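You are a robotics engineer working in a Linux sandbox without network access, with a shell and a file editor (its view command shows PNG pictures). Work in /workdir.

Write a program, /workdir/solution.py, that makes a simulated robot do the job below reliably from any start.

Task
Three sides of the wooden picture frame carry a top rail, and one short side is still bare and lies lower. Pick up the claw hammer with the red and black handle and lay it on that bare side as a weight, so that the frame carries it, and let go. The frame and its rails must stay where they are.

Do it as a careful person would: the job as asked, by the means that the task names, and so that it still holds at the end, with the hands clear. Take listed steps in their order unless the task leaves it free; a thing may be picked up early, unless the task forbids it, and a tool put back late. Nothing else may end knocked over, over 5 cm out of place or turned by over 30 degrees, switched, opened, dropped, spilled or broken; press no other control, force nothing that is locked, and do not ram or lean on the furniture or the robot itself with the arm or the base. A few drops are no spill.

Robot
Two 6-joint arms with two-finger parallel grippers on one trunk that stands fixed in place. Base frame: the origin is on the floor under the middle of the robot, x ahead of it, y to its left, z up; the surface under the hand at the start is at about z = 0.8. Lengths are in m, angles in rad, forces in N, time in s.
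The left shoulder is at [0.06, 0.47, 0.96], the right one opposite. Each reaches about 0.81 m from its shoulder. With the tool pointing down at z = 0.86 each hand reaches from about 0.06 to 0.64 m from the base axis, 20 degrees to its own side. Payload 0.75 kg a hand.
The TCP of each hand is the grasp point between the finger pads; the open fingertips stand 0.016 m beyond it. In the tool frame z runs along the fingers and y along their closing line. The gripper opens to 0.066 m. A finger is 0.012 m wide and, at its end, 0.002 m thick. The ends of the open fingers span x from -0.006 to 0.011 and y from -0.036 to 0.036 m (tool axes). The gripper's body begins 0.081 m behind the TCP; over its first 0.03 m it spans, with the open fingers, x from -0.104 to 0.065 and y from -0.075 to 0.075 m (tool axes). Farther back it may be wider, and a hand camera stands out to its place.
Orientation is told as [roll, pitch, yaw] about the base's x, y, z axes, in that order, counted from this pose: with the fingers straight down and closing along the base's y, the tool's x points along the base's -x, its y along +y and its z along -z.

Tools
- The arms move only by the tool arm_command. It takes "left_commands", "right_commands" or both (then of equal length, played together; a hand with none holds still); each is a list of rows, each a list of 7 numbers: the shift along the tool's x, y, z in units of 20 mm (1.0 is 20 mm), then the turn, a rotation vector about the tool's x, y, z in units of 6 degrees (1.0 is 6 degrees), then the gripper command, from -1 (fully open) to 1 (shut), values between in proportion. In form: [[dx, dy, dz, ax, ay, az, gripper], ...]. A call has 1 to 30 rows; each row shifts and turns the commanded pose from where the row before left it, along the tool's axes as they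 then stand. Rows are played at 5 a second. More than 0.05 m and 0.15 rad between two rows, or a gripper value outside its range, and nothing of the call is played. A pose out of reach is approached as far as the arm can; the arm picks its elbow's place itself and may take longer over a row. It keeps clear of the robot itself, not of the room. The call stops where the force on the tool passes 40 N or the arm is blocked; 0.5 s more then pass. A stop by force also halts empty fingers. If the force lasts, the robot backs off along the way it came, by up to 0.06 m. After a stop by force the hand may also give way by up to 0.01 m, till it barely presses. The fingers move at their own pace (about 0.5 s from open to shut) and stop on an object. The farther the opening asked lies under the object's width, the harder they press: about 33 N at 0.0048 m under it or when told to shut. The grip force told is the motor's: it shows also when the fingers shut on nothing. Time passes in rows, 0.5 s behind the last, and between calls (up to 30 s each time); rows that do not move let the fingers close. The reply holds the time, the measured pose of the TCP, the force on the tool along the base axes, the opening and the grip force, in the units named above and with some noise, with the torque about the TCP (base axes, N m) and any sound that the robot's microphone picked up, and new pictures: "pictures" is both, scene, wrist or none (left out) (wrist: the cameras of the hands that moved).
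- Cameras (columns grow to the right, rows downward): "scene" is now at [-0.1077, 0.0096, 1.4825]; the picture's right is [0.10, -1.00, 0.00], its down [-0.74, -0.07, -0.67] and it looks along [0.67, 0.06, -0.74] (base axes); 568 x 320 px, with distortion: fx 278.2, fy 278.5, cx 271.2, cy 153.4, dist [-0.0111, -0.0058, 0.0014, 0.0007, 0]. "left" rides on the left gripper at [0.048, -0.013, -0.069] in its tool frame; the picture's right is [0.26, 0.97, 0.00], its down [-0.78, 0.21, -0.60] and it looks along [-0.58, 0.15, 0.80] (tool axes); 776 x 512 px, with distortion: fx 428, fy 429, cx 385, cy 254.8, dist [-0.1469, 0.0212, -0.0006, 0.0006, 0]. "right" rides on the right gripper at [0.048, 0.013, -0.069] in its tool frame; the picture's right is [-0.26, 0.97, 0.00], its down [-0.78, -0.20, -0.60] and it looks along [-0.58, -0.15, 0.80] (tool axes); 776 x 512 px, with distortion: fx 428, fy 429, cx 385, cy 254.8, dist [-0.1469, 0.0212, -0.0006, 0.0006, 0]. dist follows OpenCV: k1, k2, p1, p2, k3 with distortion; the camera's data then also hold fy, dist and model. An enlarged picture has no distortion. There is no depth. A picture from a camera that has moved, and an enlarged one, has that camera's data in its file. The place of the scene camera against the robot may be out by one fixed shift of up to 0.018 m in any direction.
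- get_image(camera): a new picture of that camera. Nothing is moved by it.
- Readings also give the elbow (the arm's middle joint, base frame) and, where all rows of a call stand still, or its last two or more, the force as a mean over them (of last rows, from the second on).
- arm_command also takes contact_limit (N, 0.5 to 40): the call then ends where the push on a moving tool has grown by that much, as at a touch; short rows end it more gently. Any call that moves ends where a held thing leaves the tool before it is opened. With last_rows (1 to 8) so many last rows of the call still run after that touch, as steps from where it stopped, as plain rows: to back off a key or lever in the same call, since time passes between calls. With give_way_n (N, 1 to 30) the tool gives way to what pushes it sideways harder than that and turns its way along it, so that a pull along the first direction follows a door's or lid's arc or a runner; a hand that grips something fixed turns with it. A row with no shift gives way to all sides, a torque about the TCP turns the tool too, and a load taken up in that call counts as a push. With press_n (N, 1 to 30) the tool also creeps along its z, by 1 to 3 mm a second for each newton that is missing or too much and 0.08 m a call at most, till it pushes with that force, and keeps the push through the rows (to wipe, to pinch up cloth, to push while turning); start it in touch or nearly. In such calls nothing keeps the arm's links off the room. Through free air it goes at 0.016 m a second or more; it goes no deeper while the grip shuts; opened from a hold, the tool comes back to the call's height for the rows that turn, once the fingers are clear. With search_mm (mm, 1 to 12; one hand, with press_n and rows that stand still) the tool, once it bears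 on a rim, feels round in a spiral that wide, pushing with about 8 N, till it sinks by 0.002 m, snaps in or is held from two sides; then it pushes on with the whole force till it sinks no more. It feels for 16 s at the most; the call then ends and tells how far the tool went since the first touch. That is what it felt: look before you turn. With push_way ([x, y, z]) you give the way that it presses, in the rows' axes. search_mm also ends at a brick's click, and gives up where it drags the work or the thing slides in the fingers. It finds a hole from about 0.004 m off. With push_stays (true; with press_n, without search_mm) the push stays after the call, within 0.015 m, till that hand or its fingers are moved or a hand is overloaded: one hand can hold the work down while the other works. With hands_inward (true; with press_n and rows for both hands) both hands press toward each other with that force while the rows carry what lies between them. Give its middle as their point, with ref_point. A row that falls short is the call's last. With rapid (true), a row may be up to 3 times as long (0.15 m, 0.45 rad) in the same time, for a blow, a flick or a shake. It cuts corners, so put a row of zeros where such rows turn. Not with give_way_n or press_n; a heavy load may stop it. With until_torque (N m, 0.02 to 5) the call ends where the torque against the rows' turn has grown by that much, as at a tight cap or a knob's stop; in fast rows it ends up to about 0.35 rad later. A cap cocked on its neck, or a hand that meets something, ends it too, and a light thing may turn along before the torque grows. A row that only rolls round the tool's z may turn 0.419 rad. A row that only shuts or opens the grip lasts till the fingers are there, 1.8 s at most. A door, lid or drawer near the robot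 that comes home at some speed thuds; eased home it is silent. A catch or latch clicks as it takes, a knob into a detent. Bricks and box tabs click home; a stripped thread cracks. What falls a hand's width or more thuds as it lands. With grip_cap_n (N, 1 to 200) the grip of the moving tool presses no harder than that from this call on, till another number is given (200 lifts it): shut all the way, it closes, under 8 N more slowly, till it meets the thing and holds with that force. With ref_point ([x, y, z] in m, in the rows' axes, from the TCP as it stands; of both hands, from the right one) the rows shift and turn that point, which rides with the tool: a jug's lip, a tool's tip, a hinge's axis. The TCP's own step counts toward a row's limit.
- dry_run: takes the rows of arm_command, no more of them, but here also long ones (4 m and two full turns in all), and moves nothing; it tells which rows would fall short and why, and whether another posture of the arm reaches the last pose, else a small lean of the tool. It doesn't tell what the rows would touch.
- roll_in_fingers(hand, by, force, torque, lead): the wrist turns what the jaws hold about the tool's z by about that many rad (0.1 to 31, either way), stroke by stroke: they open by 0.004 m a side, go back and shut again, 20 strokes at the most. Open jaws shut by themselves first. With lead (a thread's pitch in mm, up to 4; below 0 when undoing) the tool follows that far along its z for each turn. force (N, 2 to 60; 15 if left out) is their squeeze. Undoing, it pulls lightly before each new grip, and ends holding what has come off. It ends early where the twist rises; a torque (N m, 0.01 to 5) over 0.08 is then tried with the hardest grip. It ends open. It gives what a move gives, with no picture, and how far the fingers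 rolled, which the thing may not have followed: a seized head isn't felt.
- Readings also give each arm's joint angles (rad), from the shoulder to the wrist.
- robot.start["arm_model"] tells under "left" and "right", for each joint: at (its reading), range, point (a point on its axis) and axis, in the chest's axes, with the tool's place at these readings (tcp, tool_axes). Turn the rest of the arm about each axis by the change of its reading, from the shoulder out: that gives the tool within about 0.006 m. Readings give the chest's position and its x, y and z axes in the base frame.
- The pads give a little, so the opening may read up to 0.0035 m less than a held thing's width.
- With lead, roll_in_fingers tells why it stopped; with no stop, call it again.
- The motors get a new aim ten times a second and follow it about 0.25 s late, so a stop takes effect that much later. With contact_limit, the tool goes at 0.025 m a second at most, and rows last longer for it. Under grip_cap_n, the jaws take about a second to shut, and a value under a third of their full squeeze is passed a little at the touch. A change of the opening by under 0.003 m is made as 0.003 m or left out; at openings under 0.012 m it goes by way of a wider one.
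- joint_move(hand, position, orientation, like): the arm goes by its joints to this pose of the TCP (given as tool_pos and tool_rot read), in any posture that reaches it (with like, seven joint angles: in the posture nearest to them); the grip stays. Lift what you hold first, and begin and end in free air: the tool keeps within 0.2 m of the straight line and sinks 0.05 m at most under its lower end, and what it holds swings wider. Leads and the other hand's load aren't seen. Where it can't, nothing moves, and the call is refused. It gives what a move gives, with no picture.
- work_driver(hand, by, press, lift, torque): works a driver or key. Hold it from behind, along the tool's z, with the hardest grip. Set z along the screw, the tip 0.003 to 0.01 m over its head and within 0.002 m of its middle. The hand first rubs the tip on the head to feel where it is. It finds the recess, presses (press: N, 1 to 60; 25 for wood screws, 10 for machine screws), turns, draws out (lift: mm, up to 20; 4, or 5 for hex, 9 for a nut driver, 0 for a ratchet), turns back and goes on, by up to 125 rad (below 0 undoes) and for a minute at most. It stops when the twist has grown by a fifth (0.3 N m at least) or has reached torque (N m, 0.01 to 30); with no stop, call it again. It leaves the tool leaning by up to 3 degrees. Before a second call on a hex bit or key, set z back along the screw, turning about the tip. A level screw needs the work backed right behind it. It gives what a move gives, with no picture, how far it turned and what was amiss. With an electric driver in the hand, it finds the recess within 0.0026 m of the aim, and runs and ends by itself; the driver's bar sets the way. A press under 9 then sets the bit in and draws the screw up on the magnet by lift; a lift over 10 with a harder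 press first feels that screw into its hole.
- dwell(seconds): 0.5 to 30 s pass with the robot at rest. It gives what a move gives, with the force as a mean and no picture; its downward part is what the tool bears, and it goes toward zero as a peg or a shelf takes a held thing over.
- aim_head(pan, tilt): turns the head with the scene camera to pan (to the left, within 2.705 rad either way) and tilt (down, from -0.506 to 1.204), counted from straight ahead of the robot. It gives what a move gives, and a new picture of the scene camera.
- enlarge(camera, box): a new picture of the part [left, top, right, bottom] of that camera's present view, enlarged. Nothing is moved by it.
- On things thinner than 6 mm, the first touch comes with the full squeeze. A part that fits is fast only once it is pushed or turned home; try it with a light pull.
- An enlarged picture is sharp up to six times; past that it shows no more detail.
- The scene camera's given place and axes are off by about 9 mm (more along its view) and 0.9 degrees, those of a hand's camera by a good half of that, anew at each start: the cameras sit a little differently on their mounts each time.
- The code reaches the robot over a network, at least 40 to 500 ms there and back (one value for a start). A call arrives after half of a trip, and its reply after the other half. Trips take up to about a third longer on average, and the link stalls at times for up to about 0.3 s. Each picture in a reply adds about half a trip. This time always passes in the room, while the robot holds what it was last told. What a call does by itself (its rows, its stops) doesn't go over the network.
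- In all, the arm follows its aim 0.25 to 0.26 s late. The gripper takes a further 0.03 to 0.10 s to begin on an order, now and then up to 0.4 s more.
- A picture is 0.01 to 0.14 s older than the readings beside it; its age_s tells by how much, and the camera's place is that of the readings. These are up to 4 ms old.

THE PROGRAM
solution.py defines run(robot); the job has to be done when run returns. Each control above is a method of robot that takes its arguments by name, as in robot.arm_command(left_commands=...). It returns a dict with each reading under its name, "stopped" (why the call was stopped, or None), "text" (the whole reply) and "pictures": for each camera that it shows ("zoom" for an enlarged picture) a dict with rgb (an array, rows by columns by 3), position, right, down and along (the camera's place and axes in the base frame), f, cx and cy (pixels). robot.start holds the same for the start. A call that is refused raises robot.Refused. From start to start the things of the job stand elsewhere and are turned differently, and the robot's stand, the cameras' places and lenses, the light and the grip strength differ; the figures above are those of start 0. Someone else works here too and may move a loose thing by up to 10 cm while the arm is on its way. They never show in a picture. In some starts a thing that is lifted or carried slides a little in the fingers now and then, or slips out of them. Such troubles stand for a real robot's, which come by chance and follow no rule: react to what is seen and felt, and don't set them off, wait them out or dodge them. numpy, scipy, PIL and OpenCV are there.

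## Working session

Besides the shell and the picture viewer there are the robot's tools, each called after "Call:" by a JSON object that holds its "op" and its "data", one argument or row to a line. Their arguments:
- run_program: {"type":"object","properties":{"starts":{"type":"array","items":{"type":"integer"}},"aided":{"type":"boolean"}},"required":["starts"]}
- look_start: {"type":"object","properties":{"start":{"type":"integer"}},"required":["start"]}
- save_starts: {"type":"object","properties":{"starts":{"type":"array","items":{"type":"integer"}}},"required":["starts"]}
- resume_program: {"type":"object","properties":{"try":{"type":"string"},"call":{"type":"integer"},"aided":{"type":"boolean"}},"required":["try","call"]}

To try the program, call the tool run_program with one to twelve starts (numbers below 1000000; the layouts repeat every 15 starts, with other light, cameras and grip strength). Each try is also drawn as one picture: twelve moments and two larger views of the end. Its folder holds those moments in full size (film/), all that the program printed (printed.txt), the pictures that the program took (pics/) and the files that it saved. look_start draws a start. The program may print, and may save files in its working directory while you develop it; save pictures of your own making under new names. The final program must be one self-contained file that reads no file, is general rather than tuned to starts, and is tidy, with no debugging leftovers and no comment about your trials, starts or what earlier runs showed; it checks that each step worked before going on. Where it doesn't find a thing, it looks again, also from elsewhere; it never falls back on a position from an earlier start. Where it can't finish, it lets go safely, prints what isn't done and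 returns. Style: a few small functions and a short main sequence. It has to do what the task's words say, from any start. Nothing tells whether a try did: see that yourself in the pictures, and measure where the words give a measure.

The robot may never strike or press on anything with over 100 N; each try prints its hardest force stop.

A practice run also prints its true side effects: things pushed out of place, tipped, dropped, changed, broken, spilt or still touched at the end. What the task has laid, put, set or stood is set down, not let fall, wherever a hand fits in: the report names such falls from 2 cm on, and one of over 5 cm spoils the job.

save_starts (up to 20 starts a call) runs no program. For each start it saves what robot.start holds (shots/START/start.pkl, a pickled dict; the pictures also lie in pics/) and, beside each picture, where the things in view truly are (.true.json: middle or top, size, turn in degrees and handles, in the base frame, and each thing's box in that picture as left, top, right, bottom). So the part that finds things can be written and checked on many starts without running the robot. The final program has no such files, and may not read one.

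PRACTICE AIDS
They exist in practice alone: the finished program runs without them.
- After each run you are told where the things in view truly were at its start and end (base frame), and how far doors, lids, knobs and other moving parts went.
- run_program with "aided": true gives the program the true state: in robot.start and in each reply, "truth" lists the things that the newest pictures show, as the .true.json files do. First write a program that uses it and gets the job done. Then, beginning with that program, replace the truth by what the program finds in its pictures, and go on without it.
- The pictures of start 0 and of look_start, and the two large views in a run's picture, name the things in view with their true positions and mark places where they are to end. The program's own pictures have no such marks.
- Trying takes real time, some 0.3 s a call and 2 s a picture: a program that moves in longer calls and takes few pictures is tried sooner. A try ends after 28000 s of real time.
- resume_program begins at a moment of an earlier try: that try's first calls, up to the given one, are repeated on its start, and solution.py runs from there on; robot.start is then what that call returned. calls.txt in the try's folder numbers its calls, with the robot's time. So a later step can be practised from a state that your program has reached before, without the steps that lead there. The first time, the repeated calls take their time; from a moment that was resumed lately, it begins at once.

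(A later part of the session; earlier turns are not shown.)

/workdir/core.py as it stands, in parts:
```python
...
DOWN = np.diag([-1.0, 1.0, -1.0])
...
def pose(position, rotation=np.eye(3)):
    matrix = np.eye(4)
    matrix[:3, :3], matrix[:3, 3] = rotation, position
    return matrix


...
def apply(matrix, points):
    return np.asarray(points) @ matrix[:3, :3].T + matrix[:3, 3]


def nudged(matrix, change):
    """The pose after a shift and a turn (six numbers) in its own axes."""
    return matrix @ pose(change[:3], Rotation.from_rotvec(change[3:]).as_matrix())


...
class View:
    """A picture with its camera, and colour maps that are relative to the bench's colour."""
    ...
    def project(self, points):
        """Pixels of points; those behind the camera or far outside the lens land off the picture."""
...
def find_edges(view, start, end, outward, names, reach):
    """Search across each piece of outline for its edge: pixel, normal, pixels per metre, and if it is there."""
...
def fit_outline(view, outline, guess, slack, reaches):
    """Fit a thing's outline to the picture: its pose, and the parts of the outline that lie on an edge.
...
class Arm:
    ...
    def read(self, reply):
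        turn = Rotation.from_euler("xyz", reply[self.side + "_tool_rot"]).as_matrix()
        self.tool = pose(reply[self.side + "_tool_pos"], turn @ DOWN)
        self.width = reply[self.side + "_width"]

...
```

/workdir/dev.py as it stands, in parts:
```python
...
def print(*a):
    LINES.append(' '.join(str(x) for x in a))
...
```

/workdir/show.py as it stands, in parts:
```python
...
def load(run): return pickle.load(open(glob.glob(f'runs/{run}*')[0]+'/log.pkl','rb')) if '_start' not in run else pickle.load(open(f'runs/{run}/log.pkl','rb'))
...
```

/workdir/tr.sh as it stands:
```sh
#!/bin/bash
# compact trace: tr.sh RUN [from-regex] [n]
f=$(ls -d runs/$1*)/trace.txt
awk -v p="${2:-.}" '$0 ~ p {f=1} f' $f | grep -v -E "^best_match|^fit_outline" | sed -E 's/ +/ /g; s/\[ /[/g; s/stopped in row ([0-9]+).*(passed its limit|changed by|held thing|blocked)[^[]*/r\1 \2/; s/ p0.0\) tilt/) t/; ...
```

```bash
cd /workdir; ls runs; ./tr.sh 009_start4 "plan" 70
```

```text
002_start0
003_start5
004_start1
004_start2
004_start3
005_start0
005_start1
005_start10
005_start11
005_start12
005_start13
005_start2
005_start3
005_start4
005_start6
005_start7
005_start9
006_start1
006_start2
007_start0
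007_start1
007_start3
008_start3
009_start1
009_start2
009_start3
009_start4

plan carry right facing -1 lean 0.49 along 0.00 to (292 79 839 y-89.7 p-0.0) strain 0.440 0.513 over -0.030
 #9 t21 r 12r p [285.4 -411.7 944.6] F [-0.9 -0.4 6.7] w66.1 (322 -318 813 y-109.0) t 1 z[0.798, 0.828]  | err [2.8 -1.4 4.6] [0.1 -0.2 -0.2] D 0.292
 #11 t25 r 13r p [328.7 -306.3 871. ] F [1.7 -1.6 6.5] w66.1 (322 -318 813 y-109.0) t 1 z[0.798, 0.828]  | err [-0.4 0.4 0.3] [0. -0.2 0.1] D 0.260
 #13 t27 r 4r p [330.7 -307.3 856.9] F [-8.7 -5.4 3.4] w66.1 (322 -318 813 y-109.0) t 1 z[0.798, 0.828]  | err [-4.4 -1.6 -3.7] [0.2 0.6 0.2] D 0.262
 #14 t28 r 3r p [335.3 -305.3 849.8] F [-8.2 -4.3 4.9] w66.1 (322 -318 813 y-109.0) t 1 z[0.798, 0.828]  | err [0.2 0.4 0.2] [-0.4 -0.1 -0. ] D 0.264
 #15 t29 r 3r p [338.1 -303. 842.9] F [-1. 0.1 7.4] w66.1 (322 -318 813 y-109.0) t 1 z[0.798, 0.828]  | err [3. 2.7 3.3] [0.2 -0.4 0.2] D 0.264
 #16 t32 r 11r CL p [339.3 -303.2 819.7] F [-3.2 -1.5 -0.5] w65.8 (322 -318 813 y-109.0) t 1 z[0.798, 0.828] STOP r11 changed by
 #17 t34 r 4r p [337.3 -301.9 819.6] F [-4.9 -1. 1. ] w23.5 (328 -319 813 y-111.0) t 1 z[0.798, 0.828] 
 #19 t36 r 4r p [342.3 -302. 827.7] F [10.7 3.5 -15.9] w23.5 (333 -320 828 y-110.0) t 5 z[0.799, 0.857]  | err [-2.5 -2.5 -11. ] [-0.7 1.4 0. ] D 0.260
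 #20 t37 r 5r p [334.8 -304.5 871.1] F [2.5 -0.5 -18.8] w23.5 (326 -328 887 y-109.0) t 20 z[0.815, 0.959]  | err [-2.5 -2.6 -3.5] [-0.5 0.1 -0.2] D 0.269
watch hammer (339 -317 865 y-111.3 p0.5) sight [13.4 -7.9 3. -28.2] (326 -328 887 y-109.0) t 20 z[0.815, 0.959]
 #22 t39 r 5r p [332.5 -262.9 884.9] F [-9.3 -6.9 -4.9] w23.5 (324 -286 903 y-107.0) t 21 z[0.828, 0.978]  | err [0.8 0.4 10.3] [0.7 -1.3 0.2] D 0.283
 #23 t41 r 5r p [325.9 -225.8 876. ] F [-10.4 -9.4 -2.7] w23.5 (318 -249 893 y-105.0) t 21 z[0.82, 0.967]  | err [-0.3 -1.2 1.4] [-0.1 0. 0. ] D 0.299
watch hammer (331 -238 869 y-106.8 p0.1) sight [13.4 -7.9 3. -28.2] (318 -249 893 y-105.0) t 21 z[0.82, 0.967]
 #25 t43 r 5r p [322.4 -185.9 873.4] F [-8.5 -7.6 -3.9] w23.5 (315 -209 891 y-103.0) t 21 z[0.818, 0.964]  | err [1.7 -0.1 -1.2] [-0.2 -0. -0.1] D 0.320
 #26 t45 r 5r p [317.4 -148.3 874.9] F [-10.2 -9.9 -4.2] w23.5 (310 -171 893 y-101.0) t 21 z[0.82, 0.966]  | err [2.1 -1.5 0.3] [-0.4 -0.4 -0.1] D 0.342
watch hammer (323 -160 868 y-102.6 p0.3) sight [13.4 -7.9 3. -28.2] (310 -171 893 y-101.0) t 21 z[0.82, 0.966]
 #28 t47 r 5r p [308.9 -107.9 875. ] F [-8.6 -11.5 -4.1] w23.5 (303 -131 894 y-99.0) t 21 z[0.819, 0.968]  | err [-1. -0.1 0.4] [0.2 -0.3 0. ] D 0.366
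 #29 t48 r 5r p [305. -69.3 874.2] F [-8.7 -12.8 -4.8] w23.5 (300 -92 893 y-97.0) t 21 z[0.819, 0.967]  | err [0.5 -0.7 -0.4] [-0.2 0.1 -0.2] D 0.396
watch hammer (311 -82 858 y-96.9 p-19.9) sight [19.6 -8. 10.7 -8.1] (300 -92 893 y-97.0) t 21 z[0.819, 0.967]
 #31 t51 r 9r p [302. -21.8 877.8] F [-9.7 -18. -5.8] w23.5 (300 -43 873 y-96.0) t 3 z[0.853, 0.892]  | err [1.8 0.8 -1.3] [0. -0. -0.] D 0.496
 #32 t53 r 5r p [295.4 17.2 878.5] F [-10.5 -20.8 -6.3] w23.5 (292 -3 873 y-95.0) t 3 z[0.854, 0.892]  | err [0.8 0.3 -0.6] [-0.4 0. -0.2] D 0.528
watch hammer (302 3 866 y-93.6 p-0.7) sight [16.3 -7.9 12.5 -7. ] (292 -3 873 y-95.0) t 3 z[0.854, 0.892]
 #34 t55 r 5r p [288.9 53.2 880.1] F [-11.3 -25.2 -7. ] w23.5 (288 31 874 y-93.0) t 3 z[0.856, 0.893]  | err [-0.2 0. -0.1] [-0. -0.1 0.1] D 0.560
 #35 t57 r 5r p [284.8 94. 879.7] F [-13.1 -32.4 -8.4] w23.5 (284 73 874 y-91.0) t 3 z[0.856, 0.893]  | err [1.1 1.2 -0.5] [-0. -0.1 0. ] D 0.595
follow_frame (230 208 813 y-2.7 p0.0)
watch hammer (293 81 867 y-89.5 p-0.4) sight [15.9 -8.4 12.8 -6.6] (284 73 874 y-91.0) t 3 z[0.856, 0.893]
locate None hammer (282 65 867 y-91.0 p-0.4) (284 73 874 y-91.0) t 3 z[0.856, 0.893]
 #40 t59 r 3r p [287.9 101.5 882.8] F [-4.2 -9.6 -4.1] w23.5 (287 79 877 y-91.0) t 4 z[0.857, 0.897]  | err [-5.9 -7.1 -4.6] [-0. 0. -0.7] D 0.606
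watch hammer (285 71 871 y-90.5 p0.2) sight [16.7 -8.3 12.4 -6.8] (287 79 877 y-91.0) t 4 z[0.857, 0.897]
locate None hammer (285 71 871 y-90.8 p0.2) (287 79 877 y-91.0) t 4 z[0.857, 0.897]
 #43 t60 r 2r p [287.9 101.5 882. ] F [-4.7 -8.7 -4.3] w23.5 (287 79 876 y-91.0) t 4 z[0.856, 0.896]  | err [-6.1 -7.8 2.8] [-0.3 0.2 -1. ] D 0.606
watch hammer (285 72 869 y-90.9 p0.2) sight [16.2 -8.4 13.3 -6.7] (287 79 876 y-91.0) t 4 z[0.856, 0.896]
locate None hammer (285 71 869 y-90.8 p0.2) (287 79 876 y-91.0) t 4 z[0.856, 0.896]
 #46 t62 r 3r p [288.2 102.1 880.8] F [-3.6 -7.7 -3. ] w23.5 (288 80 875 y-90.0) t 3 z[0.856, 0.895]  | err [-5.3 -7.1 6.9] [-0. 0. -0.8] D 0.605
watch hammer (286 73 868 y-90.5 p0.5) sight [15.6 -8.5 13.2 -7.2] (288 80 875 y-90.0) t 3 z[0.855, 0.894]
locate None hammer (286 73 868 y-90.7 p0.5) (288 80 875 y-90.0) t 3 z[0.856, 0.894]
 #49 t64 r 3r p [288.6 100.3 851.2] F [7. 18.5 -9.2] w23.5 (288 78 843 y-90.0) t 4 z[0.819, 0.868]  | err [-4.9 -8.2 -18.8] [-2. 0.6 -0.5] D 0.605
 #50 t65 r 24r CL p [288.4 98.9 847.7] F [-7.3 -17.4 -3.9] w23.5 (288 77 839 y-90.0) t 5 z[0.813, 0.866] STOP r2 changed by
 #51 t67 r 4r p [288.7 97.9 846.4] F [-0.2 -1.6 -0.6] w51.5 (286 76 833 y-90.0) t 2 z[0.812, 0.854] 
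 #52 t68 r 11r p [287. 95.6 848.1] F [3.2 7.9 -7.1] w51.5 (286 76 833 y-90.0) t 2 z[0.812, 0.854] 
 #53 t70 r 4r p [286.8 95.4 853.3] F [0.2 0.3 -5.5] w65.5 (286 76 833 y-90.0) t 2 z[0.812, 0.854] 
 #54 t76 r 25r p [273.1 -556.3 1112.7] F [-6.1 4. -9.1] w65.5 (286 76 833 y-90.0) t 2 z[0.812, 0.854]  | err [-7. -6.3 -7.2] [3.4 -0.8 -0.1] D 0.422
survey frame (230 208 813 y-2.7 p0.0) true (231 217 813 y-2.0 p0.0) hammer (279 66 837 y-89.9 p2.5) (286 76 833 y-90.0) t 2 z[0.812, 0.854]
plan carry left facing 1 lean 0.30 along -0.00 to (276 134 826 y-80.7 p-0.0) strain 0.440 0.440 over -0.030
 #58 t82 l 16r p [279.8 161. 959.7] F [-7. 11.2 -1.6] w66.1 (286 76 833 y-90.0) t 2 z[0.812, 0.854]  | err [0.9 4.1 -0.5] [1.2 -0.2 0.3] D 0.417
 #60 t85 l 10r p [282.5 70.9 915.1] F [-7. 10.4 1.2] w66.1 (286 76 833 y-90.0) t 2 z[0.812, 0.854]  | err [2.1 0.4 0.5] [0.1 0. 0.1] D 0.421
 #62 t87 l 5r p [281. 69.2 897.7] F [1.9 -2. 6.4] w66.1 (286 76 833 y-90.0) t 2 z[0.812, 0.854]  | err [0.7 -4.1 5. ] [-0.8 -0.2 0.1] D 0.412
 #63 t89 l 4r p [279.7 72.3 882. ] F [1.7 -1.3 5.9] w66.1 (286 76 833 y-90.0) t 2 z[0.812, 0.854]  | err [-0.6 -1. 0.3] [-0. -0. -0.4] D 0.407
 #64 t90 l 3r p [279.5 72.9 871.4] F [1.3 -2. 6.6] w66.1 (286 76 833 y-90.0) t 2 z[0.812, 0.854]  | err [-0.8 -0.4 -0.3] [0.1 -0. -0.3] D 0.404
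 #65 t93 l 10r CL p [279.6 73. 841.9] F [0.5 -0.9 6.1] w66.1 (286 76 833 y-90.0) t 2 z[0.812, 0.854] 
 #66 t94 l 4r p [280.5 73.3 841.3] F [-2.1 4.3 1.9] w21.6 (280 76 833 y-91.0) t 2 z[0.811, 0.854] 
 #68 t96 l 5r p [280.4 74.6 842.7] F [9. -15.1 -14.8] w21.6 (279 78 834 y-91.0) t 3 z[0.811, 0.856]  | err [-3.6 6.5 -25.9] [2.9 1.6 -0.1] D 0.396
 #69 t98 l 4r p [281. 73.8 877.8] F [-2.5 2.9 -1.6] w0.0 (280 81 833 y-90.0) t 3 z[0.81, 0.856] STOP r4 held thing
 #70 t101 l 8r p [279.4 75.8 935.8] F [-0.6 -2.5 -9.6] w0.0 (280 81 833 y-90.0) t 3 z[0.81, 0.856] 
 #71 t103 l 4r p [280.8 75.7 937. ] F [1.3 -2.9 -7.7] w65.8 (280 81 833 y-90.0) t 3 z[0.81, 0.856] 
Looking again: the hammer slipped out of the fingers.
 #72 t107 l 18r p [273.9 553. 1116.9] F [-7.7 -4.1 -9.5] w65.8 (280 81 833 y-90.0) t 3 z[0.81, 0.856]  | err [-6.2 3.2 -3. ] [-2.9 -0.9 0.1] D 0.425
survey frame (230 208 813 y-2.7 p0.0) true (231 217 813 y-2.0 p0.0) hammer (272 72 837 y-90.7 p2.5) (280 81 833 y-90.0) t 3 z[0.81, 0.856]
plan carry left facing 1 lean 0.30 along -0.00 to (276 134 826 y-80.7 p-0.0) strain 0.440 0.440 over -0.030
 #76 t113 l 16r p [275.7 170.4 956.6] F [-7.6 11.4 -0.6] w65.8 (280 81 833 y-90.0) t 3 z[0.81, 0.856]  | err [2.2 7.1 -3.6] [1.3 0.2 0.6] D 0.408
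 #78 t116 l 10r p [273.4 75.2 915.2] F [-4.1 8. 2.9] w65.8 (280 81 833 y-90.0) t 3 z[0.81, 0.856]  | err [-0.8 -1.3 0.6] [0.1 -0.1 -0.2] D 0.413
 #80 t118 l 5r p [273.8 74.7 895.6] F [0. -2. 6.6] w65.8 (280 81 833 y-90.0) t 3 z[0.81, 0.856]  | err [0.3 -4.2 3.8] [-0.4 -0.4 -0.5] D 0.405
 #81 t120 l 4r p [274. 79. 880.6] F [0.9 -2.1 6.9] w65.8 (280 81 833 y-90.0) t 3 z[0.81, 0.856]  | err [0.5 0.1 -0.2] [-0.2 -0.3 0. ] D 0.398
 #82 t121 l 3r p [272.6 79.8 870.2] F [-2.9 1.9 3.9] w65.8 (280 81 833 y-90.0) t 3 z[0.81, 0.856]  | err [-0.9 0.9 -0.6] [0.1 0.3 0. ] D 0.396
 #83 t124 l 10r CL p [273.2 78.9 841.9] F [1. -3. 6.4] w65.8 (280 81 833 y-90.0) t 3 z[0.81, 0.856] 
 #84 t126 l 4r p [274.2 79. 840.3] F [-2.5 4. 2.8] w21.3 (275 82 833 y-91.0) t 3 z[0.81, 0.855] 
 #86 t128 l 5r p [274. 80. 841.3] F [8. -12.8 -16.5] w21.3 (272 83 833 y-92.0) t 3 z[0.81, 0.856]  | err [-3.7 6.3 -25.8] [3. 1.8 -0. ] D 0.390
 #87 t129 l 4r p [272.8 83. 867.3] F [2.1 -1.4 -17.9] w21.3 (273 87 864 y-91.0) t 2 z[0.847, 0.882]  | err [-1.4 4.1 -3.7] [0.4 0.3 0.2] D 0.402
```

```bash
cd /workdir; cat shots/0/pics/000_scene.true.json 2>/dev/null | head -c 3500 || ls shots/0
```

```text
{"time_s": 0.0, "things": [{"name": "claw hammer", "centre": [0.38, -0.235, 0.813], "size": [0.326, 0.132, 0.028], "yaw": -144.0, "tilt": 0, "foot_top_z": [0.798, 0.828], "box": [330, 145, 425, 238]}, {"name": "frame front side", "top": [0.321, 0.216, 0.813], "size": [0.452, 0.08], "yaw": -92.0}, {"name": "long mitred rail", "centre": [0.563, 0.015, 0.819], "size": [0.582, 0.072, 0.013], "yaw": -2.0, "tilt": 0, "foot_top_z": [0.813, 0.826], "box": [270, 83, 303, 208]}, {"name": "picture frame", "centre": [0.576, 0.205, 0.806], "size": [0.476, 0.6, 0.013], "yaw": -90.0, "tilt": 0, "foot_top_z": [0.8, 0.813], "box": [137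, 76, 303, 209]}, {"name": "long mitred rail", "centre": [0.588, 0.393, 0.819], "size": [0.582, 0.072, 0.013], "yaw": 177.0, "tilt": 0, "foot_top_z": [0.813, 0.826], "box": [135, 73, 202, 187]}]}
```

```bash
cd /workdir; ls runs/009_start4 | head -20; python3 show.py 009_start4 10 12 18 21 30 67
```

```text
calls.txt
film
film.png
log.pkl
pics
printed.txt
solution.py
trace.txt
```

View /workdir/tmp/a.png

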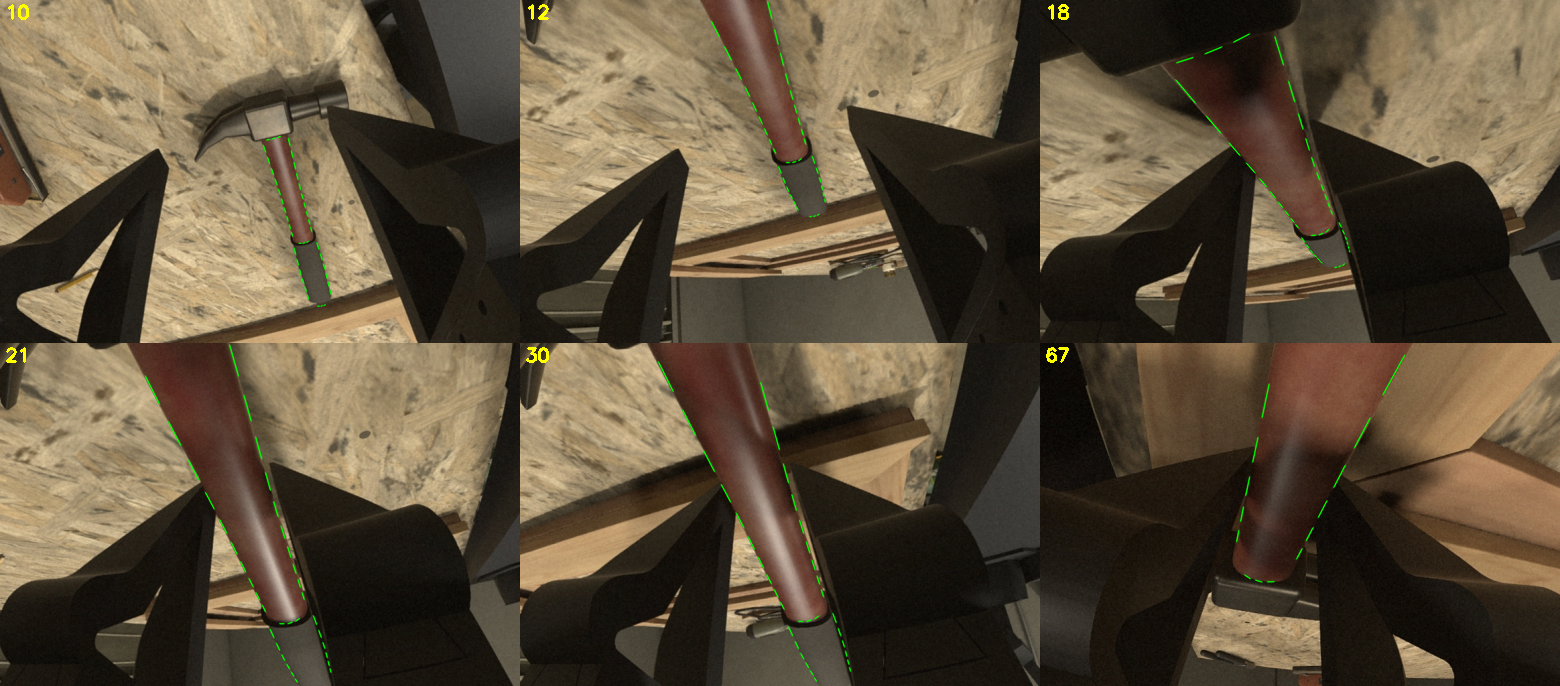

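```bash
cd /workdir; cat > t_fing.py <<'E'
import pickle
exec(open('core.py').read())
ims=[]
for side in ('left','right'):
  acc=[]
  for s in range(20):
    st=pickle.load(open(f'shots/{s}/start.pkl','rb'))
    p=st['pictures'][side]
    acc.append(p['rgb'])
    if s<3: print(side,p['f'],p['cx'],p['cy'],p['dist'],p['rgb'].shape)
  for s in (0,1,2,3,4,5):
    ims.append(cv2.resize(np.clip(acc[s][:,:,::-1]*1.5,0,255).astype(np.uint8),(388,256),interpolation=cv2.INTER_AREA))
cv2.imwrite('tmp/a.png',np.vstack([np.hstack(ims[i:i+4]) for i in range(0,12,4)]))
E
python3 t_fing.py
```

```text
left 428.0 385.0 254.8 [-0.1469  0.0212 -0.0006  0.0006  0.    ] (512, 776, 3)
left 428.0 385.0 254.8 [-0.1469  0.0212 -0.0006  0.0006  0.    ] (512, 776, 3)
left 428.0 385.0 254.8 [-0.1469  0.0212 -0.0006  0.0006  0.    ] (512, 776, 3)
right 428.0 385.0 254.8 [-0.1469  0.0212 -0.0006  0.0006  0.    ] (512, 776, 3)
right 428.0 385.0 254.8 [-0.1469  0.0212 -0.0006  0.0006  0.    ] (512, 776, 3)
right 428.0 385.0 254.8 [-0.1469  0.0212 -0.0006  0.0006  0.    ] (512, 776, 3)
```

View /workdir/tmp/a.png

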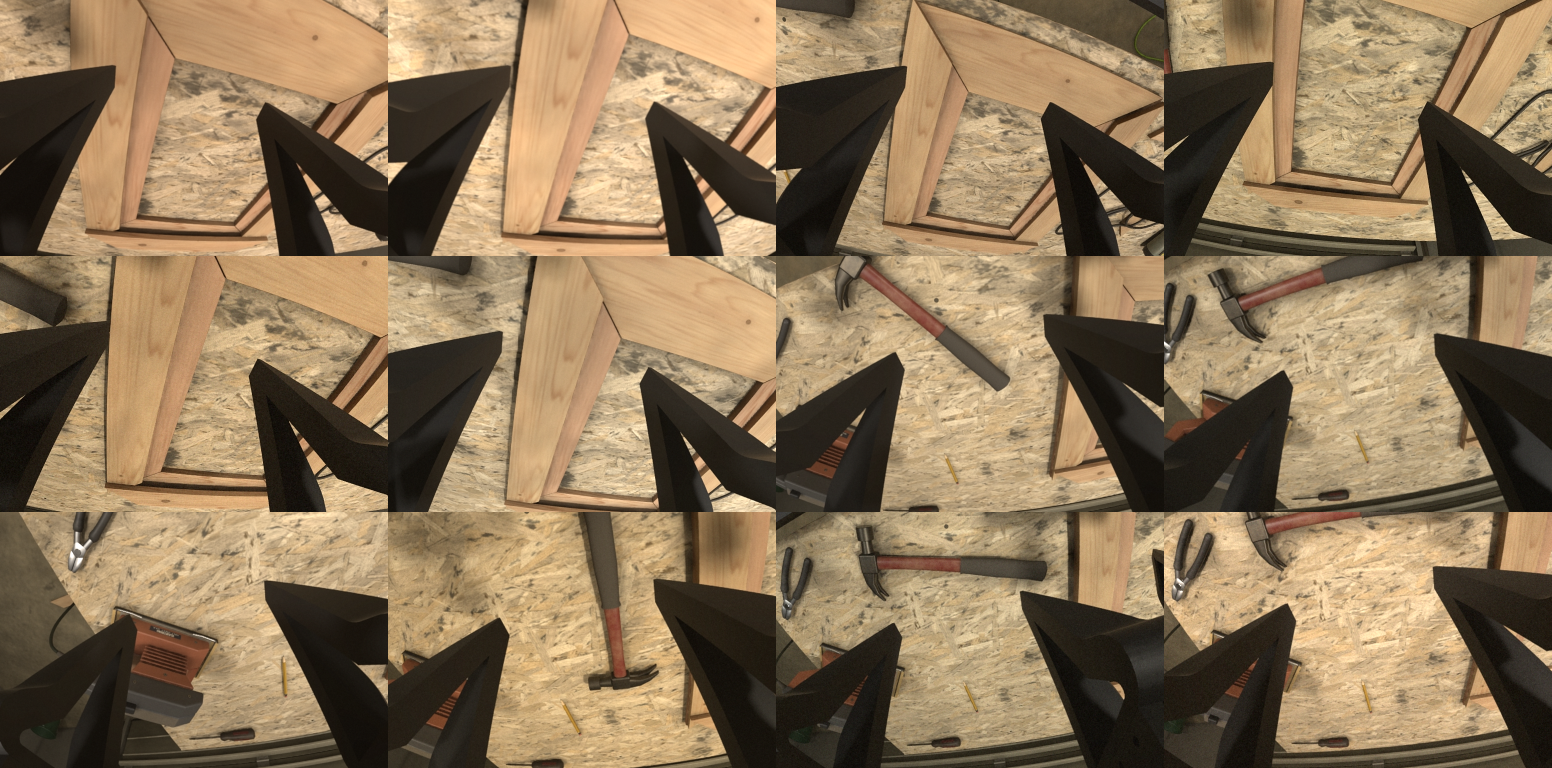

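```bash
cd /workdir; cat > t_fing2.py <<'E'
import pickle
exec(open('core.py').read())
st=pickle.load(open('shots/1/start.pkl','rb'))
p=st['pictures']['left']
im=np.clip((p['rgb'][:,:,::-1]/255.)**0.5*255,0,255).astype(np.uint8)
im=cv2.resize(im,None,fx=1.6,fy=1.6,interpolation=cv2.INTER_CUBIC)
for x in range(0,776,50):
    cv2.line(im,(int(x*1.6),0),(int(x*1.6),12),(0,255,0),1); cv2.putText(im,str(x),(int(x*1.6),25),0,0.4,(0,255,0),1)
for y in range(0,512,50):
    cv2.line(im,(0,int(y*1.6)),(12,int(y*1.6)),(0,255,0),1); cv2.putText(im,str(y),(14,int(y*1.6)+4),0,0.4,(0,255,0),1)
cv2.imwrite('tmp/a.png',im)
E
python3 t_fing2.py
```

```text
(no output)
```

View /workdir/tmp/a.png

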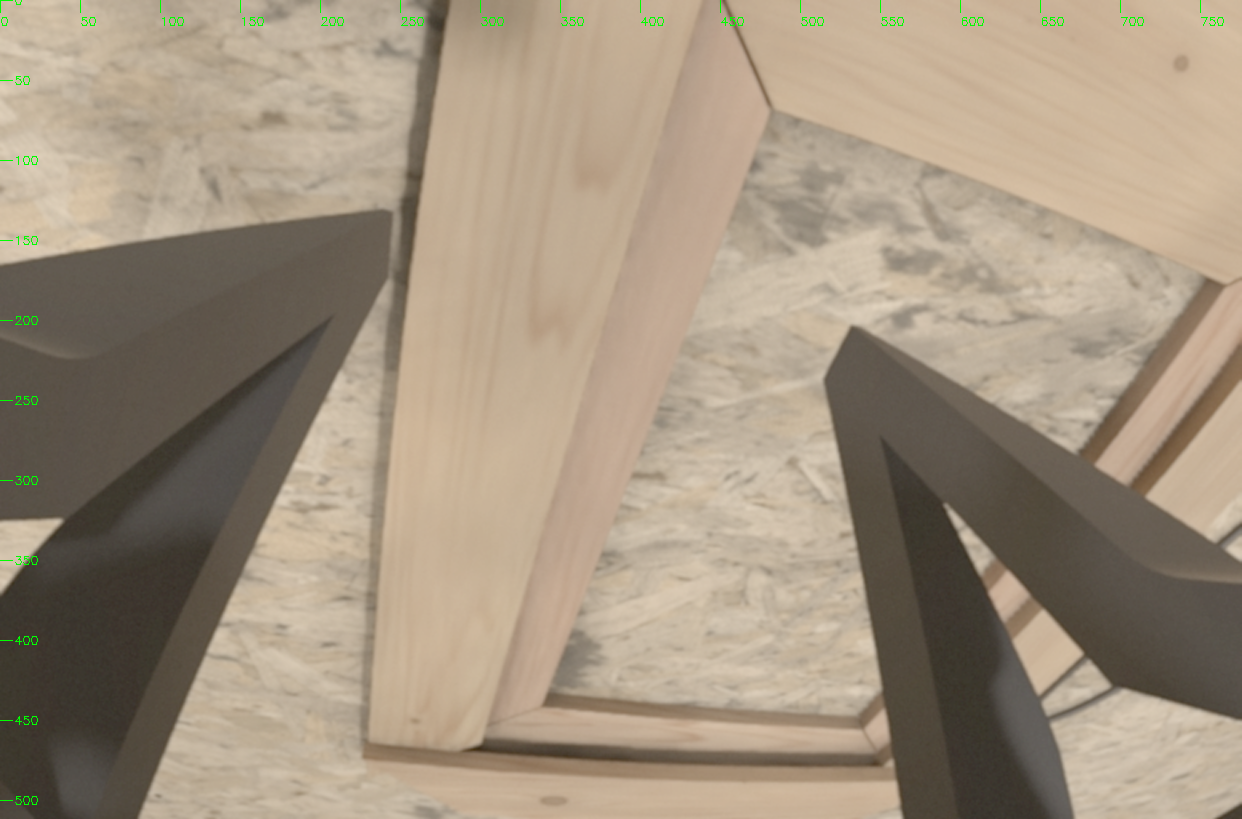

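```bash
cd /workdir; cat > t_fing3.py <<'E'
import pickle
exec(open('core.py').read())
np.set_printoptions(precision=1,suppress=True,linewidth=200)
views=[]
for s in range(20):
    st=pickle.load(open(f'shots/{s}/start.pkl','rb'))
    for side in ('left','right'):
        v=View(st['pictures'][side])
        tool=pose(st[side+'_tool_pos'],Rotation.from_euler('xyz',st[side+'_tool_rot']).as_matrix()@DOWN)
        v.camera=np.linalg.inv(tool)@v.camera   # tool frame
        v.rgb=st['pictures'][side]['rgb']
        views.append(v)
print(views[0].camera[:3,3]*1000,views[2].camera[:3,3]*1000,views[1].camera[:3,3]*1000)
v=views[2]
def back(px,y):
    r=least_squares(lambda q: v.project(np.array([q[0],y,q[1]]))-px,[0,0.0],x_scale=0.01); return np.array([r.x[0],y,r.x[1]])
for n,px,y in (('B',(244,132),-.033),('A',(244,172),-.033),('C',(86,511),-.033),('B',(532,204),.033),('A',(516,236),.033),('C',(564,511),.033),('D',(0,166),-.042),('D',(776,351),.042),('D',(0,166),-.05),('D',(776,351),.05)):
    print(n,back(np.array(px),y)*1000)
pickle.dump(views,open('tmp/views.pkl','wb'))
E
python3 t_fing3.py
```

```text
[ 47.4 -12.4 -69.4] [ 47.8 -12.3 -69.6] [ 47.2  12.2 -69.5]
B [  9.4 -33.   16.9]
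A [ -2.  -33.   20.3]
C [ -8.2 -33.  -53.3]
B [ 9.8 33.  15. ]
A [ 0.8 33.  14.8]
C [-12.1  33.  -44. ]
D [ 26.3 -42.  -38.7]
D [ 25.7  42.  -41.4]
D [ 20.5 -50.  -30.4]
D [ 22.4  50.  -37.3]
```

```bash
cd /workdir; cat > t_fing4.py <<'E'
import pickle
exec(open('core.py').read())
np.set_printoptions(precision=1,suppress=True,linewidth=200)
views=pickle.load(open('tmp/views.pkl','rb'))
def model(q):
    xa,xb,xc,xe,xd,yd,zt,yi=q/1000
    A,B,C,E,D=(xa,yi,zt),(xb,yi,zt),(xc,yi,-.025),(xe,yi+.002,zt),(xd,yd,-.025)
    def outline(eye):
        pieces=[]
        for s in (-1,1):
            for part,a,b,o,n in (('back',A,C,(-1,0,0),5),('tip',A,B,(0,0,1),1),('ridge',E,D,(1,0,0),5)):
                line=np.linspace(a,b,n+1)*[1,s,1]
                pieces+=[(part+str(s),'dark',p,r,np.array(o,float)) for p,r in zip(line,line[1:])]
        return pieces
    return outline
q=np.array([-0.5,9.6,-7,9.6,20,42,16,33])
SL=np.array([.003,.003,.003,.005,.005,.005])
fits=[np.eye(4)]*len(views)
for it in range(4):
    obs=[]
    for i,v in enumerate(views):
        T,parts=fit_outline(v,model(q),np.eye(4),SL,(0.014,0.007,0.003,0.0015))
        fits[i]=T
        _,names,a,b,o=(np.array(c) for c in zip(*model(q)(0)))
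        found,normal,scale,seen=find_edges(v,apply(T,a),apply(T,b),o@T[:3,:3].T,names,0.0015)
        obs.append((found,normal,seen))
        if it==3: print(i,T[:3,3]*1000,np.degrees(Rotation.from_matrix(T[:3,:3]).as_rotvec()),len(parts))
    x0=np.r_[q,np.ravel([np.r_[T[:3,3],Rotation.from_matrix(T[:3,:3]).as_rotvec()]/SL for T in fits])]
    def res(x):
        _,names,a,b,o=(np.array(c) for c in zip(*model(x[:8])(0)))
        out=[x[8:],[(x[6]-16)/0.3,(x[7]-33)/0.3]]
        for v,(f,n,s),c in zip(views,obs,x[8:].reshape(-1,6)):
            out.append(np.arcsinh((((v.project(apply(nudged(np.eye(4),c*SL),(a+b)/2))-f)*n).sum(1)/0.7)[s]))
        return np.concatenate(out)
    r=least_squares(res,x0,max_nfev=8); q=r.x[:8]; print(q,r.cost, np.median(abs(r.fun[242:])))
X=np.array([T[:3,3]*1000 for T in fits]); print(X.mean(0),X.std(0),X[::2].mean(0),X[1::2].mean(0))
ims=[]
for i in (0,1,2,3,8,9,13,17,21):
    v=views[i]; im=np.clip((v.rgb[:,:,::-1]/255.)**0.6*255,0,255).astype(np.uint8).copy()
    for _,n,a,b,o in model(q)(0):
        u=v.project(apply(fits[i],[a,a+.7*(b-a)])); cv2.line(im,tuple((u[0]*16).astype(int)),tuple((u[1]*16).astype(int)),(0,255,0),1,cv2.LINE_AA,4)
    ims.append(cv2.resize(im,(517,341),interpolation=cv2.INTER_AREA))
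cv2.imwrite('tmp/a.png',np.vstack([np.hstack(ims[i:i+3]) for i in range(0,9,3)]))
E
time python3 t_fing4.py
```

```text
[ -1.6 -77.7  -9.4   8.4  18.3  47.5  15.8  33.5] 544.8126415844447 0.49234902296518007
[  -2.  -241.8   -9.9    8.5   17.9   50.    15.7   33.7] 493.3688563695606 0.43603201714684786
[   -2.1 19088.6   -10.      8.6    17.9    50.2    15.7    33.8] 493.0171963593318 0.4708143859936458
0 [ 1.2 -2.1 -3.9] [-0.1  0.  -0.1] 19
1 [ 3.2  2.2 -1.5] [ 0.2  0.  -0.1] 20
2 [ 1.   0.  -0.8] [-0.1  0.  -0. ] 20
3 [-2.3  2.6 -7.2] [ 0.2 -0.  -0.1] 19
4 [ 1.9  2.3 -0.4] [-0.1  0.1 -0. ] 20
5 [-1.7  2.7  3.4] [ 0.1 -0.1  0. ] 18
6 [ 3.3 -5.2 -5.9] [-0.3  0.   0.3] 19
7 [ 3.5 -0.2 -7.6] [ 0.1 -0.   0.1] 19
8 [ 0.3 -5.1 -3.2] [-0.2 -0.1  0.4] 19
9 [-7.9 -5.9  6.2] [ 0.2 -0.  -0. ] 19
10 [-3.2 -3.2 -3.5] [-0.1 -0.   0.1] 20
11 [4.2 3.  0.7] [ 0.1  0.  -0.1] 20
12 [ 0.3 -1.1 -0.2] [-0.1  0.  -0.1] 20
13 [  4.    1.1 -14.5] [ 0.3  0.  -0.2] 18
14 [-1.7  1.7 -5. ] [ 0.  -0.1 -0.3] 19
15 [-3.5  0.2  1.6] [ 0.  -0.1  0.1] 20
16 [-4.3 -0.3 -1.6] [-0.1 -0.  -0.1] 18
17 [ 1.7 -0.2 -2. ] [ 0.2  0.  -0. ] 18
18 [-4.5  2.8  2.9] [-0.1 -0.  -0.1] 19
19 [-2.2  2.7 -3.2] [ 0.  -0.1  0.2] 20
20 [-1.  -0.8  1.5] [-0.1 -0.1 -0.1] 20
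21 [ 2.5  2.2 -0.2] [ 0.2  0.  -0.1] 20
22 [ 3.1  0.7 -2.7] [-0.3  0.   0.2] 20
23 [-3.7 -1.8  5.3] [-0.2 -0.   0.4] 18
24 [ 7.6 -1.  -4.1] [-0.2  0.   0.2] 19
25 [ 0.9 -0.3  2. ] [ 0.3  0.1 -0.3] 20
26 [ 3.5  0.  -3.7] [ 0.1  0.  -0.5] 20
27 [-2.8 -0.4  5. ] [ 0.1 -0.1 -0. ] 19
28 [-1.8 -5.9 -1.4] [-0.  -0.  -0.1] 19
29 [-1.8 -4.5 -3.4] [ 0.3  0.  -0.1] 20
30 [ 5.8  3.6 -5.7] [-0.1  0.  -0.3] 19
31 [0.2 2.5 3.3] [ 0.2  0.1 -0.2] 18
32 [ 3.  -3.4 -1.6] [-0.1  0.1  0. ] 19
33 [1.7 3.4 2.5] [ 0.3  0.1 -0.3] 20
34 [-6.4  3.5  2.4] [-0.1 -0.1 -0.1] 19
35 [-1.9 -1.9 -1.7] [ 0.1 -0.   0.1] 20
36 [ 1.4 -4.2 -3.5] [-0.1 -0.1  0. ] 19
37 [-2.9 -6.5  2.4] [ 0.1 -0.   0.2] 19
38 [-2.6 -5.2  1.2] [-0.  -0.1  0. ] 20
39 [ 2.1 -0.1 -0.5] [0.1 0.1 0.2] 20
[     -2.1 1221677.9     -10.        8.6      17.9      50.1      15.7      33.8] 493.6237879616925 0.4927606764303285
[ 0.  -0.6 -1.2] [3.3 3.  4. ] [ 0.3 -1.1 -2. ] [-0.3  0.  -0.5]
real	0m22.652s
user	0m25.610s
sys	0m0.404s
```

View /workdir/tmp/a.png

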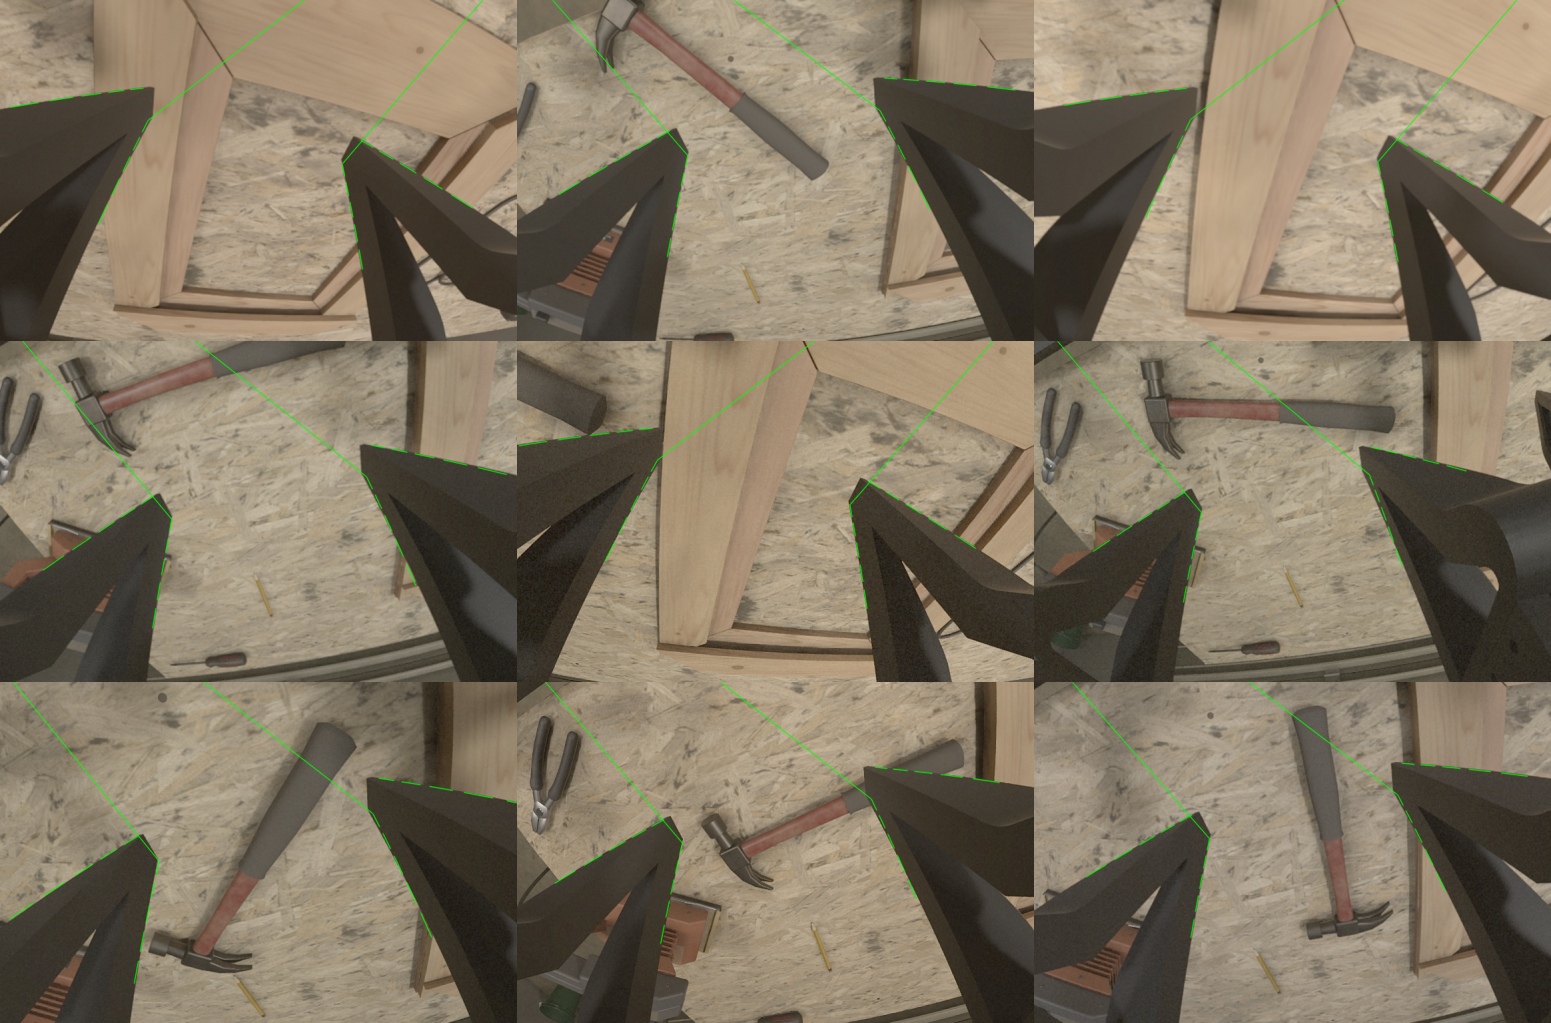

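```bash
cd /workdir; sed -i "s/('tip',A,B,(0,0,1),1),//; s/out=\[x\[8:\],\[(x\[6\]-16)\/0.3,(x\[7\]-33)\/0.3\]\]/out=[x[8:],[(x[6]-16)\/0.01,(x[7]-33)\/0.3,x[1]-9]]/; s/if it==3: print(i.*/pass/" t_fing4.py; sed -i "s/^q=np.array.*/q=np.array([-2,9,-10,8.6,18,50,16,33.5])/; s/^SL=.*/SL=np.array([.0035,.0035,.0035,.005,.005,.005])/" t_fing4.py; python3 t_fing4.py; for r in 009_start1 009_start2 007_start1; do echo $r; grep -E "^plan|^watch" runs/$r/trace.txt | cut -c1-190 | awk '/^plan/{n=0} {n++; if(n<=3||n%4==0)print}'; done
```

```text
[ -2.2   9.  -10.2   8.6  18.   50.2  16.   33.8] 477.12116792554104 0.47479113581031424
[ -2.2   9.  -10.1   8.6  18.   50.2  16.   33.8] 473.6730470483837 0.4825226057911395
[ -2.2   9.  -10.1   8.6  18.   50.2  16.   33.8] 473.5402028452083 0.48439861890840585
[ -2.2   9.  -10.1   8.6  18.   50.2  16.   33.8] 473.5192242813168 0.48296613096047425
[ 0.  -0.6 -1.6] [3.3 3.  4.1] [ 0.3 -1.1 -2.4] [-0.3  0.  -0.8]
009_start1
plan carry right facing 1 lean 0.49 along -0.00 to (272 132 834 y81.8 p0.0) strain 0.440 0.547 over -0.013
watch hammer (303 -315 864 y-88.8 p5.8) sight [ 1.9  1.1 -3.1 21.6] TRUE (297 -315 854 y-89.0 p0.0) tilt 6 z[0.821, 0.887]
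watch hammer (335 -273 877 y-68.9 p-1.0) sight [ 0.5  1.5 -1.5 21.8] TRUE (329 -271 879 y-69.0 p0.0) tilt 1 z[0.863, 0.894]
watch hammer (382 -226 861 y-49.0 p3.5) sight [ 2.4  1.3  4.6 18.3] TRUE (378 -226 855 y-49.0 p0.0) tilt 6 z[0.823, 0.887]
watch hammer (428 14 868 y31.2 p0.2) sight [ 3.4  1.5  4.1 17.8] TRUE (428 17 867 y31.0 p0.0) tilt 5 z[0.839, 0.895]
watch hammer (270 133 869 y82.2 p0.5) sight [ 5.4  0.7  4.  15.2] TRUE (272 142 871 y84.0 p0.0) tilt 5 z[0.845, 0.896]
plan carry left facing -1 lean 0.30 along 0.00 to (280 330 826 y75.8 p-0.0) strain 0.440 0.440 over -0.030
plan carry left facing -1 lean 0.30 along 0.00 to (280 330 826 y75.8 p-0.0) strain 0.440 0.440 over -0.030
watch hammer (280 145 866 y85.7 p0.1) sight [  5.9  -0.1  -1.5 -15.8] TRUE (280 149 866 y84.0 p0.0) tilt 0 z[0.851, 0.881]
watch hammer (279 215 869 y81.7 p-0.1) sight [  6.2  -0.4  -1.8 -16. ] TRUE (279 217 871 y80.0 p0.0) tilt 1 z[0.854, 0.889]
watch hammer (280 291 870 y78.2 p-0.3) sight [  6.2  -0.5  -1.7 -15.9] TRUE (279 292 874 y76.0 p0.0) tilt 2 z[0.854, 0.894]
watch hammer (282 332 851 y77.6 p0.8) sight [  5.7  -0.1  -0.3 -15.5] TRUE (289 335 855 y75.0 p0.0) tilt 1 z[0.838, 0.871]
009_start2
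plan carry right facing -1 lean 0.49 along 0.00 to (331 94 826 y-80.4 p-0.0) strain 0.440 0.553 over -0.007
plan carry right facing -1 lean 0.49 along 0.00 to (331 95 826 y-80.4 p0.0) strain 0.440 0.553 over -0.007
watch hammer (311 -404 867 y-89.2 p0.2) sight [ 13.    2.6   3.1 -28.3] TRUE (307 -408 864 y-89.0 p0.0) tilt 1 z[0.848, 0.881]
watch hammer (318 -321 870 y-87.6 p0.2) sight [ 13.    2.8   2.9 -28.2] TRUE (316 -325 867 y-87.0 p0.0) tilt 1 z[0.85, 0.884]
watch hammer (320 -240 868 y-86.2 p0.3) sight [ 13.1   2.9   1.8 -28.4] TRUE (317 -242 864 y-86.0 p0.0) tilt 1 z[0.848, 0.88]
watch hammer (332 99 868 y-81.0 p0.2) sight [  8.1   2.6   6.7 -27.1] TRUE (333 92 865 y-83.0 p0.0) tilt 3 z[0.845, 0.885]
007_start1
plan right facing 1 lean 0.49 to (275 -62 813 y87.8 p0.0) strain 0.450 0.450
watch hammer (308 -313 867 y-89.2 p-0.6) sight [-5.   1.1 -0.7 26.2] TRUE (302 -312 868 y-89.0 p0.0) tilt 1 z[0.851, 0.884]
watch hammer (337 -299 872 y-69.7 p-0.5) sight [-6.3  1.4  0.7 26.4] TRUE (331 -296 873 y-69.0 p0.0) tilt 0 z[0.858, 0.887]
watch hammer (380 -275 868 y-48.8 p0.5) sight [-5.6  1.5  0.5 26. ] TRUE (374 -274 868 y-49.0 p0.0) tilt 1 z[0.852, 0.884]
watch hammer (435 -128 867 y28.8 p0.0) sight [-5.3  1.8  0.1 25.7] TRUE (435 -127 868 y28.0 p0.0) tilt 3 z[0.845, 0.891]
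watch hammer (276 -63 864 y87.5 p0.8) sight [-1.1  0.8  2.6 24.2] TRUE (277 -49 865 y89.0 p0.0) tilt 5 z[0.839, 0.892]
plan left facing -1 lean 0.49 to (280 330 826 y75.8 p-0.0) strain 0.484 0.450
watch hammer (280 -52 866 y89.8 p-2.9) sight [  3.4   0.1   4.6 -24.2] TRUE (282 -48 869 y88.0 p0.0) tilt 3 z[0.848, 0.891]
watch hammer (278 34 870 y87.2 p-0.2) sight [  3.7   0.1   5.1 -24.2] TRUE (279 37 870 y85.0 p0.0) tilt 1 z[0.854, 0.886]
watch hammer (279 118 867 y83.6 p0.5) sight [  5.1  -0.1   7.9 -24.8] TRUE (278 121 867 y82.0 p0.0) tilt 3 z[0.849, 0.884]
watch hammer (280 331 867 y75.7 p0.3) sight [  5.6   0.7  12.  -24.8] TRUE (286 334 873 y74.0 p0.0) tilt 2 z[0.853, 0.893]
```

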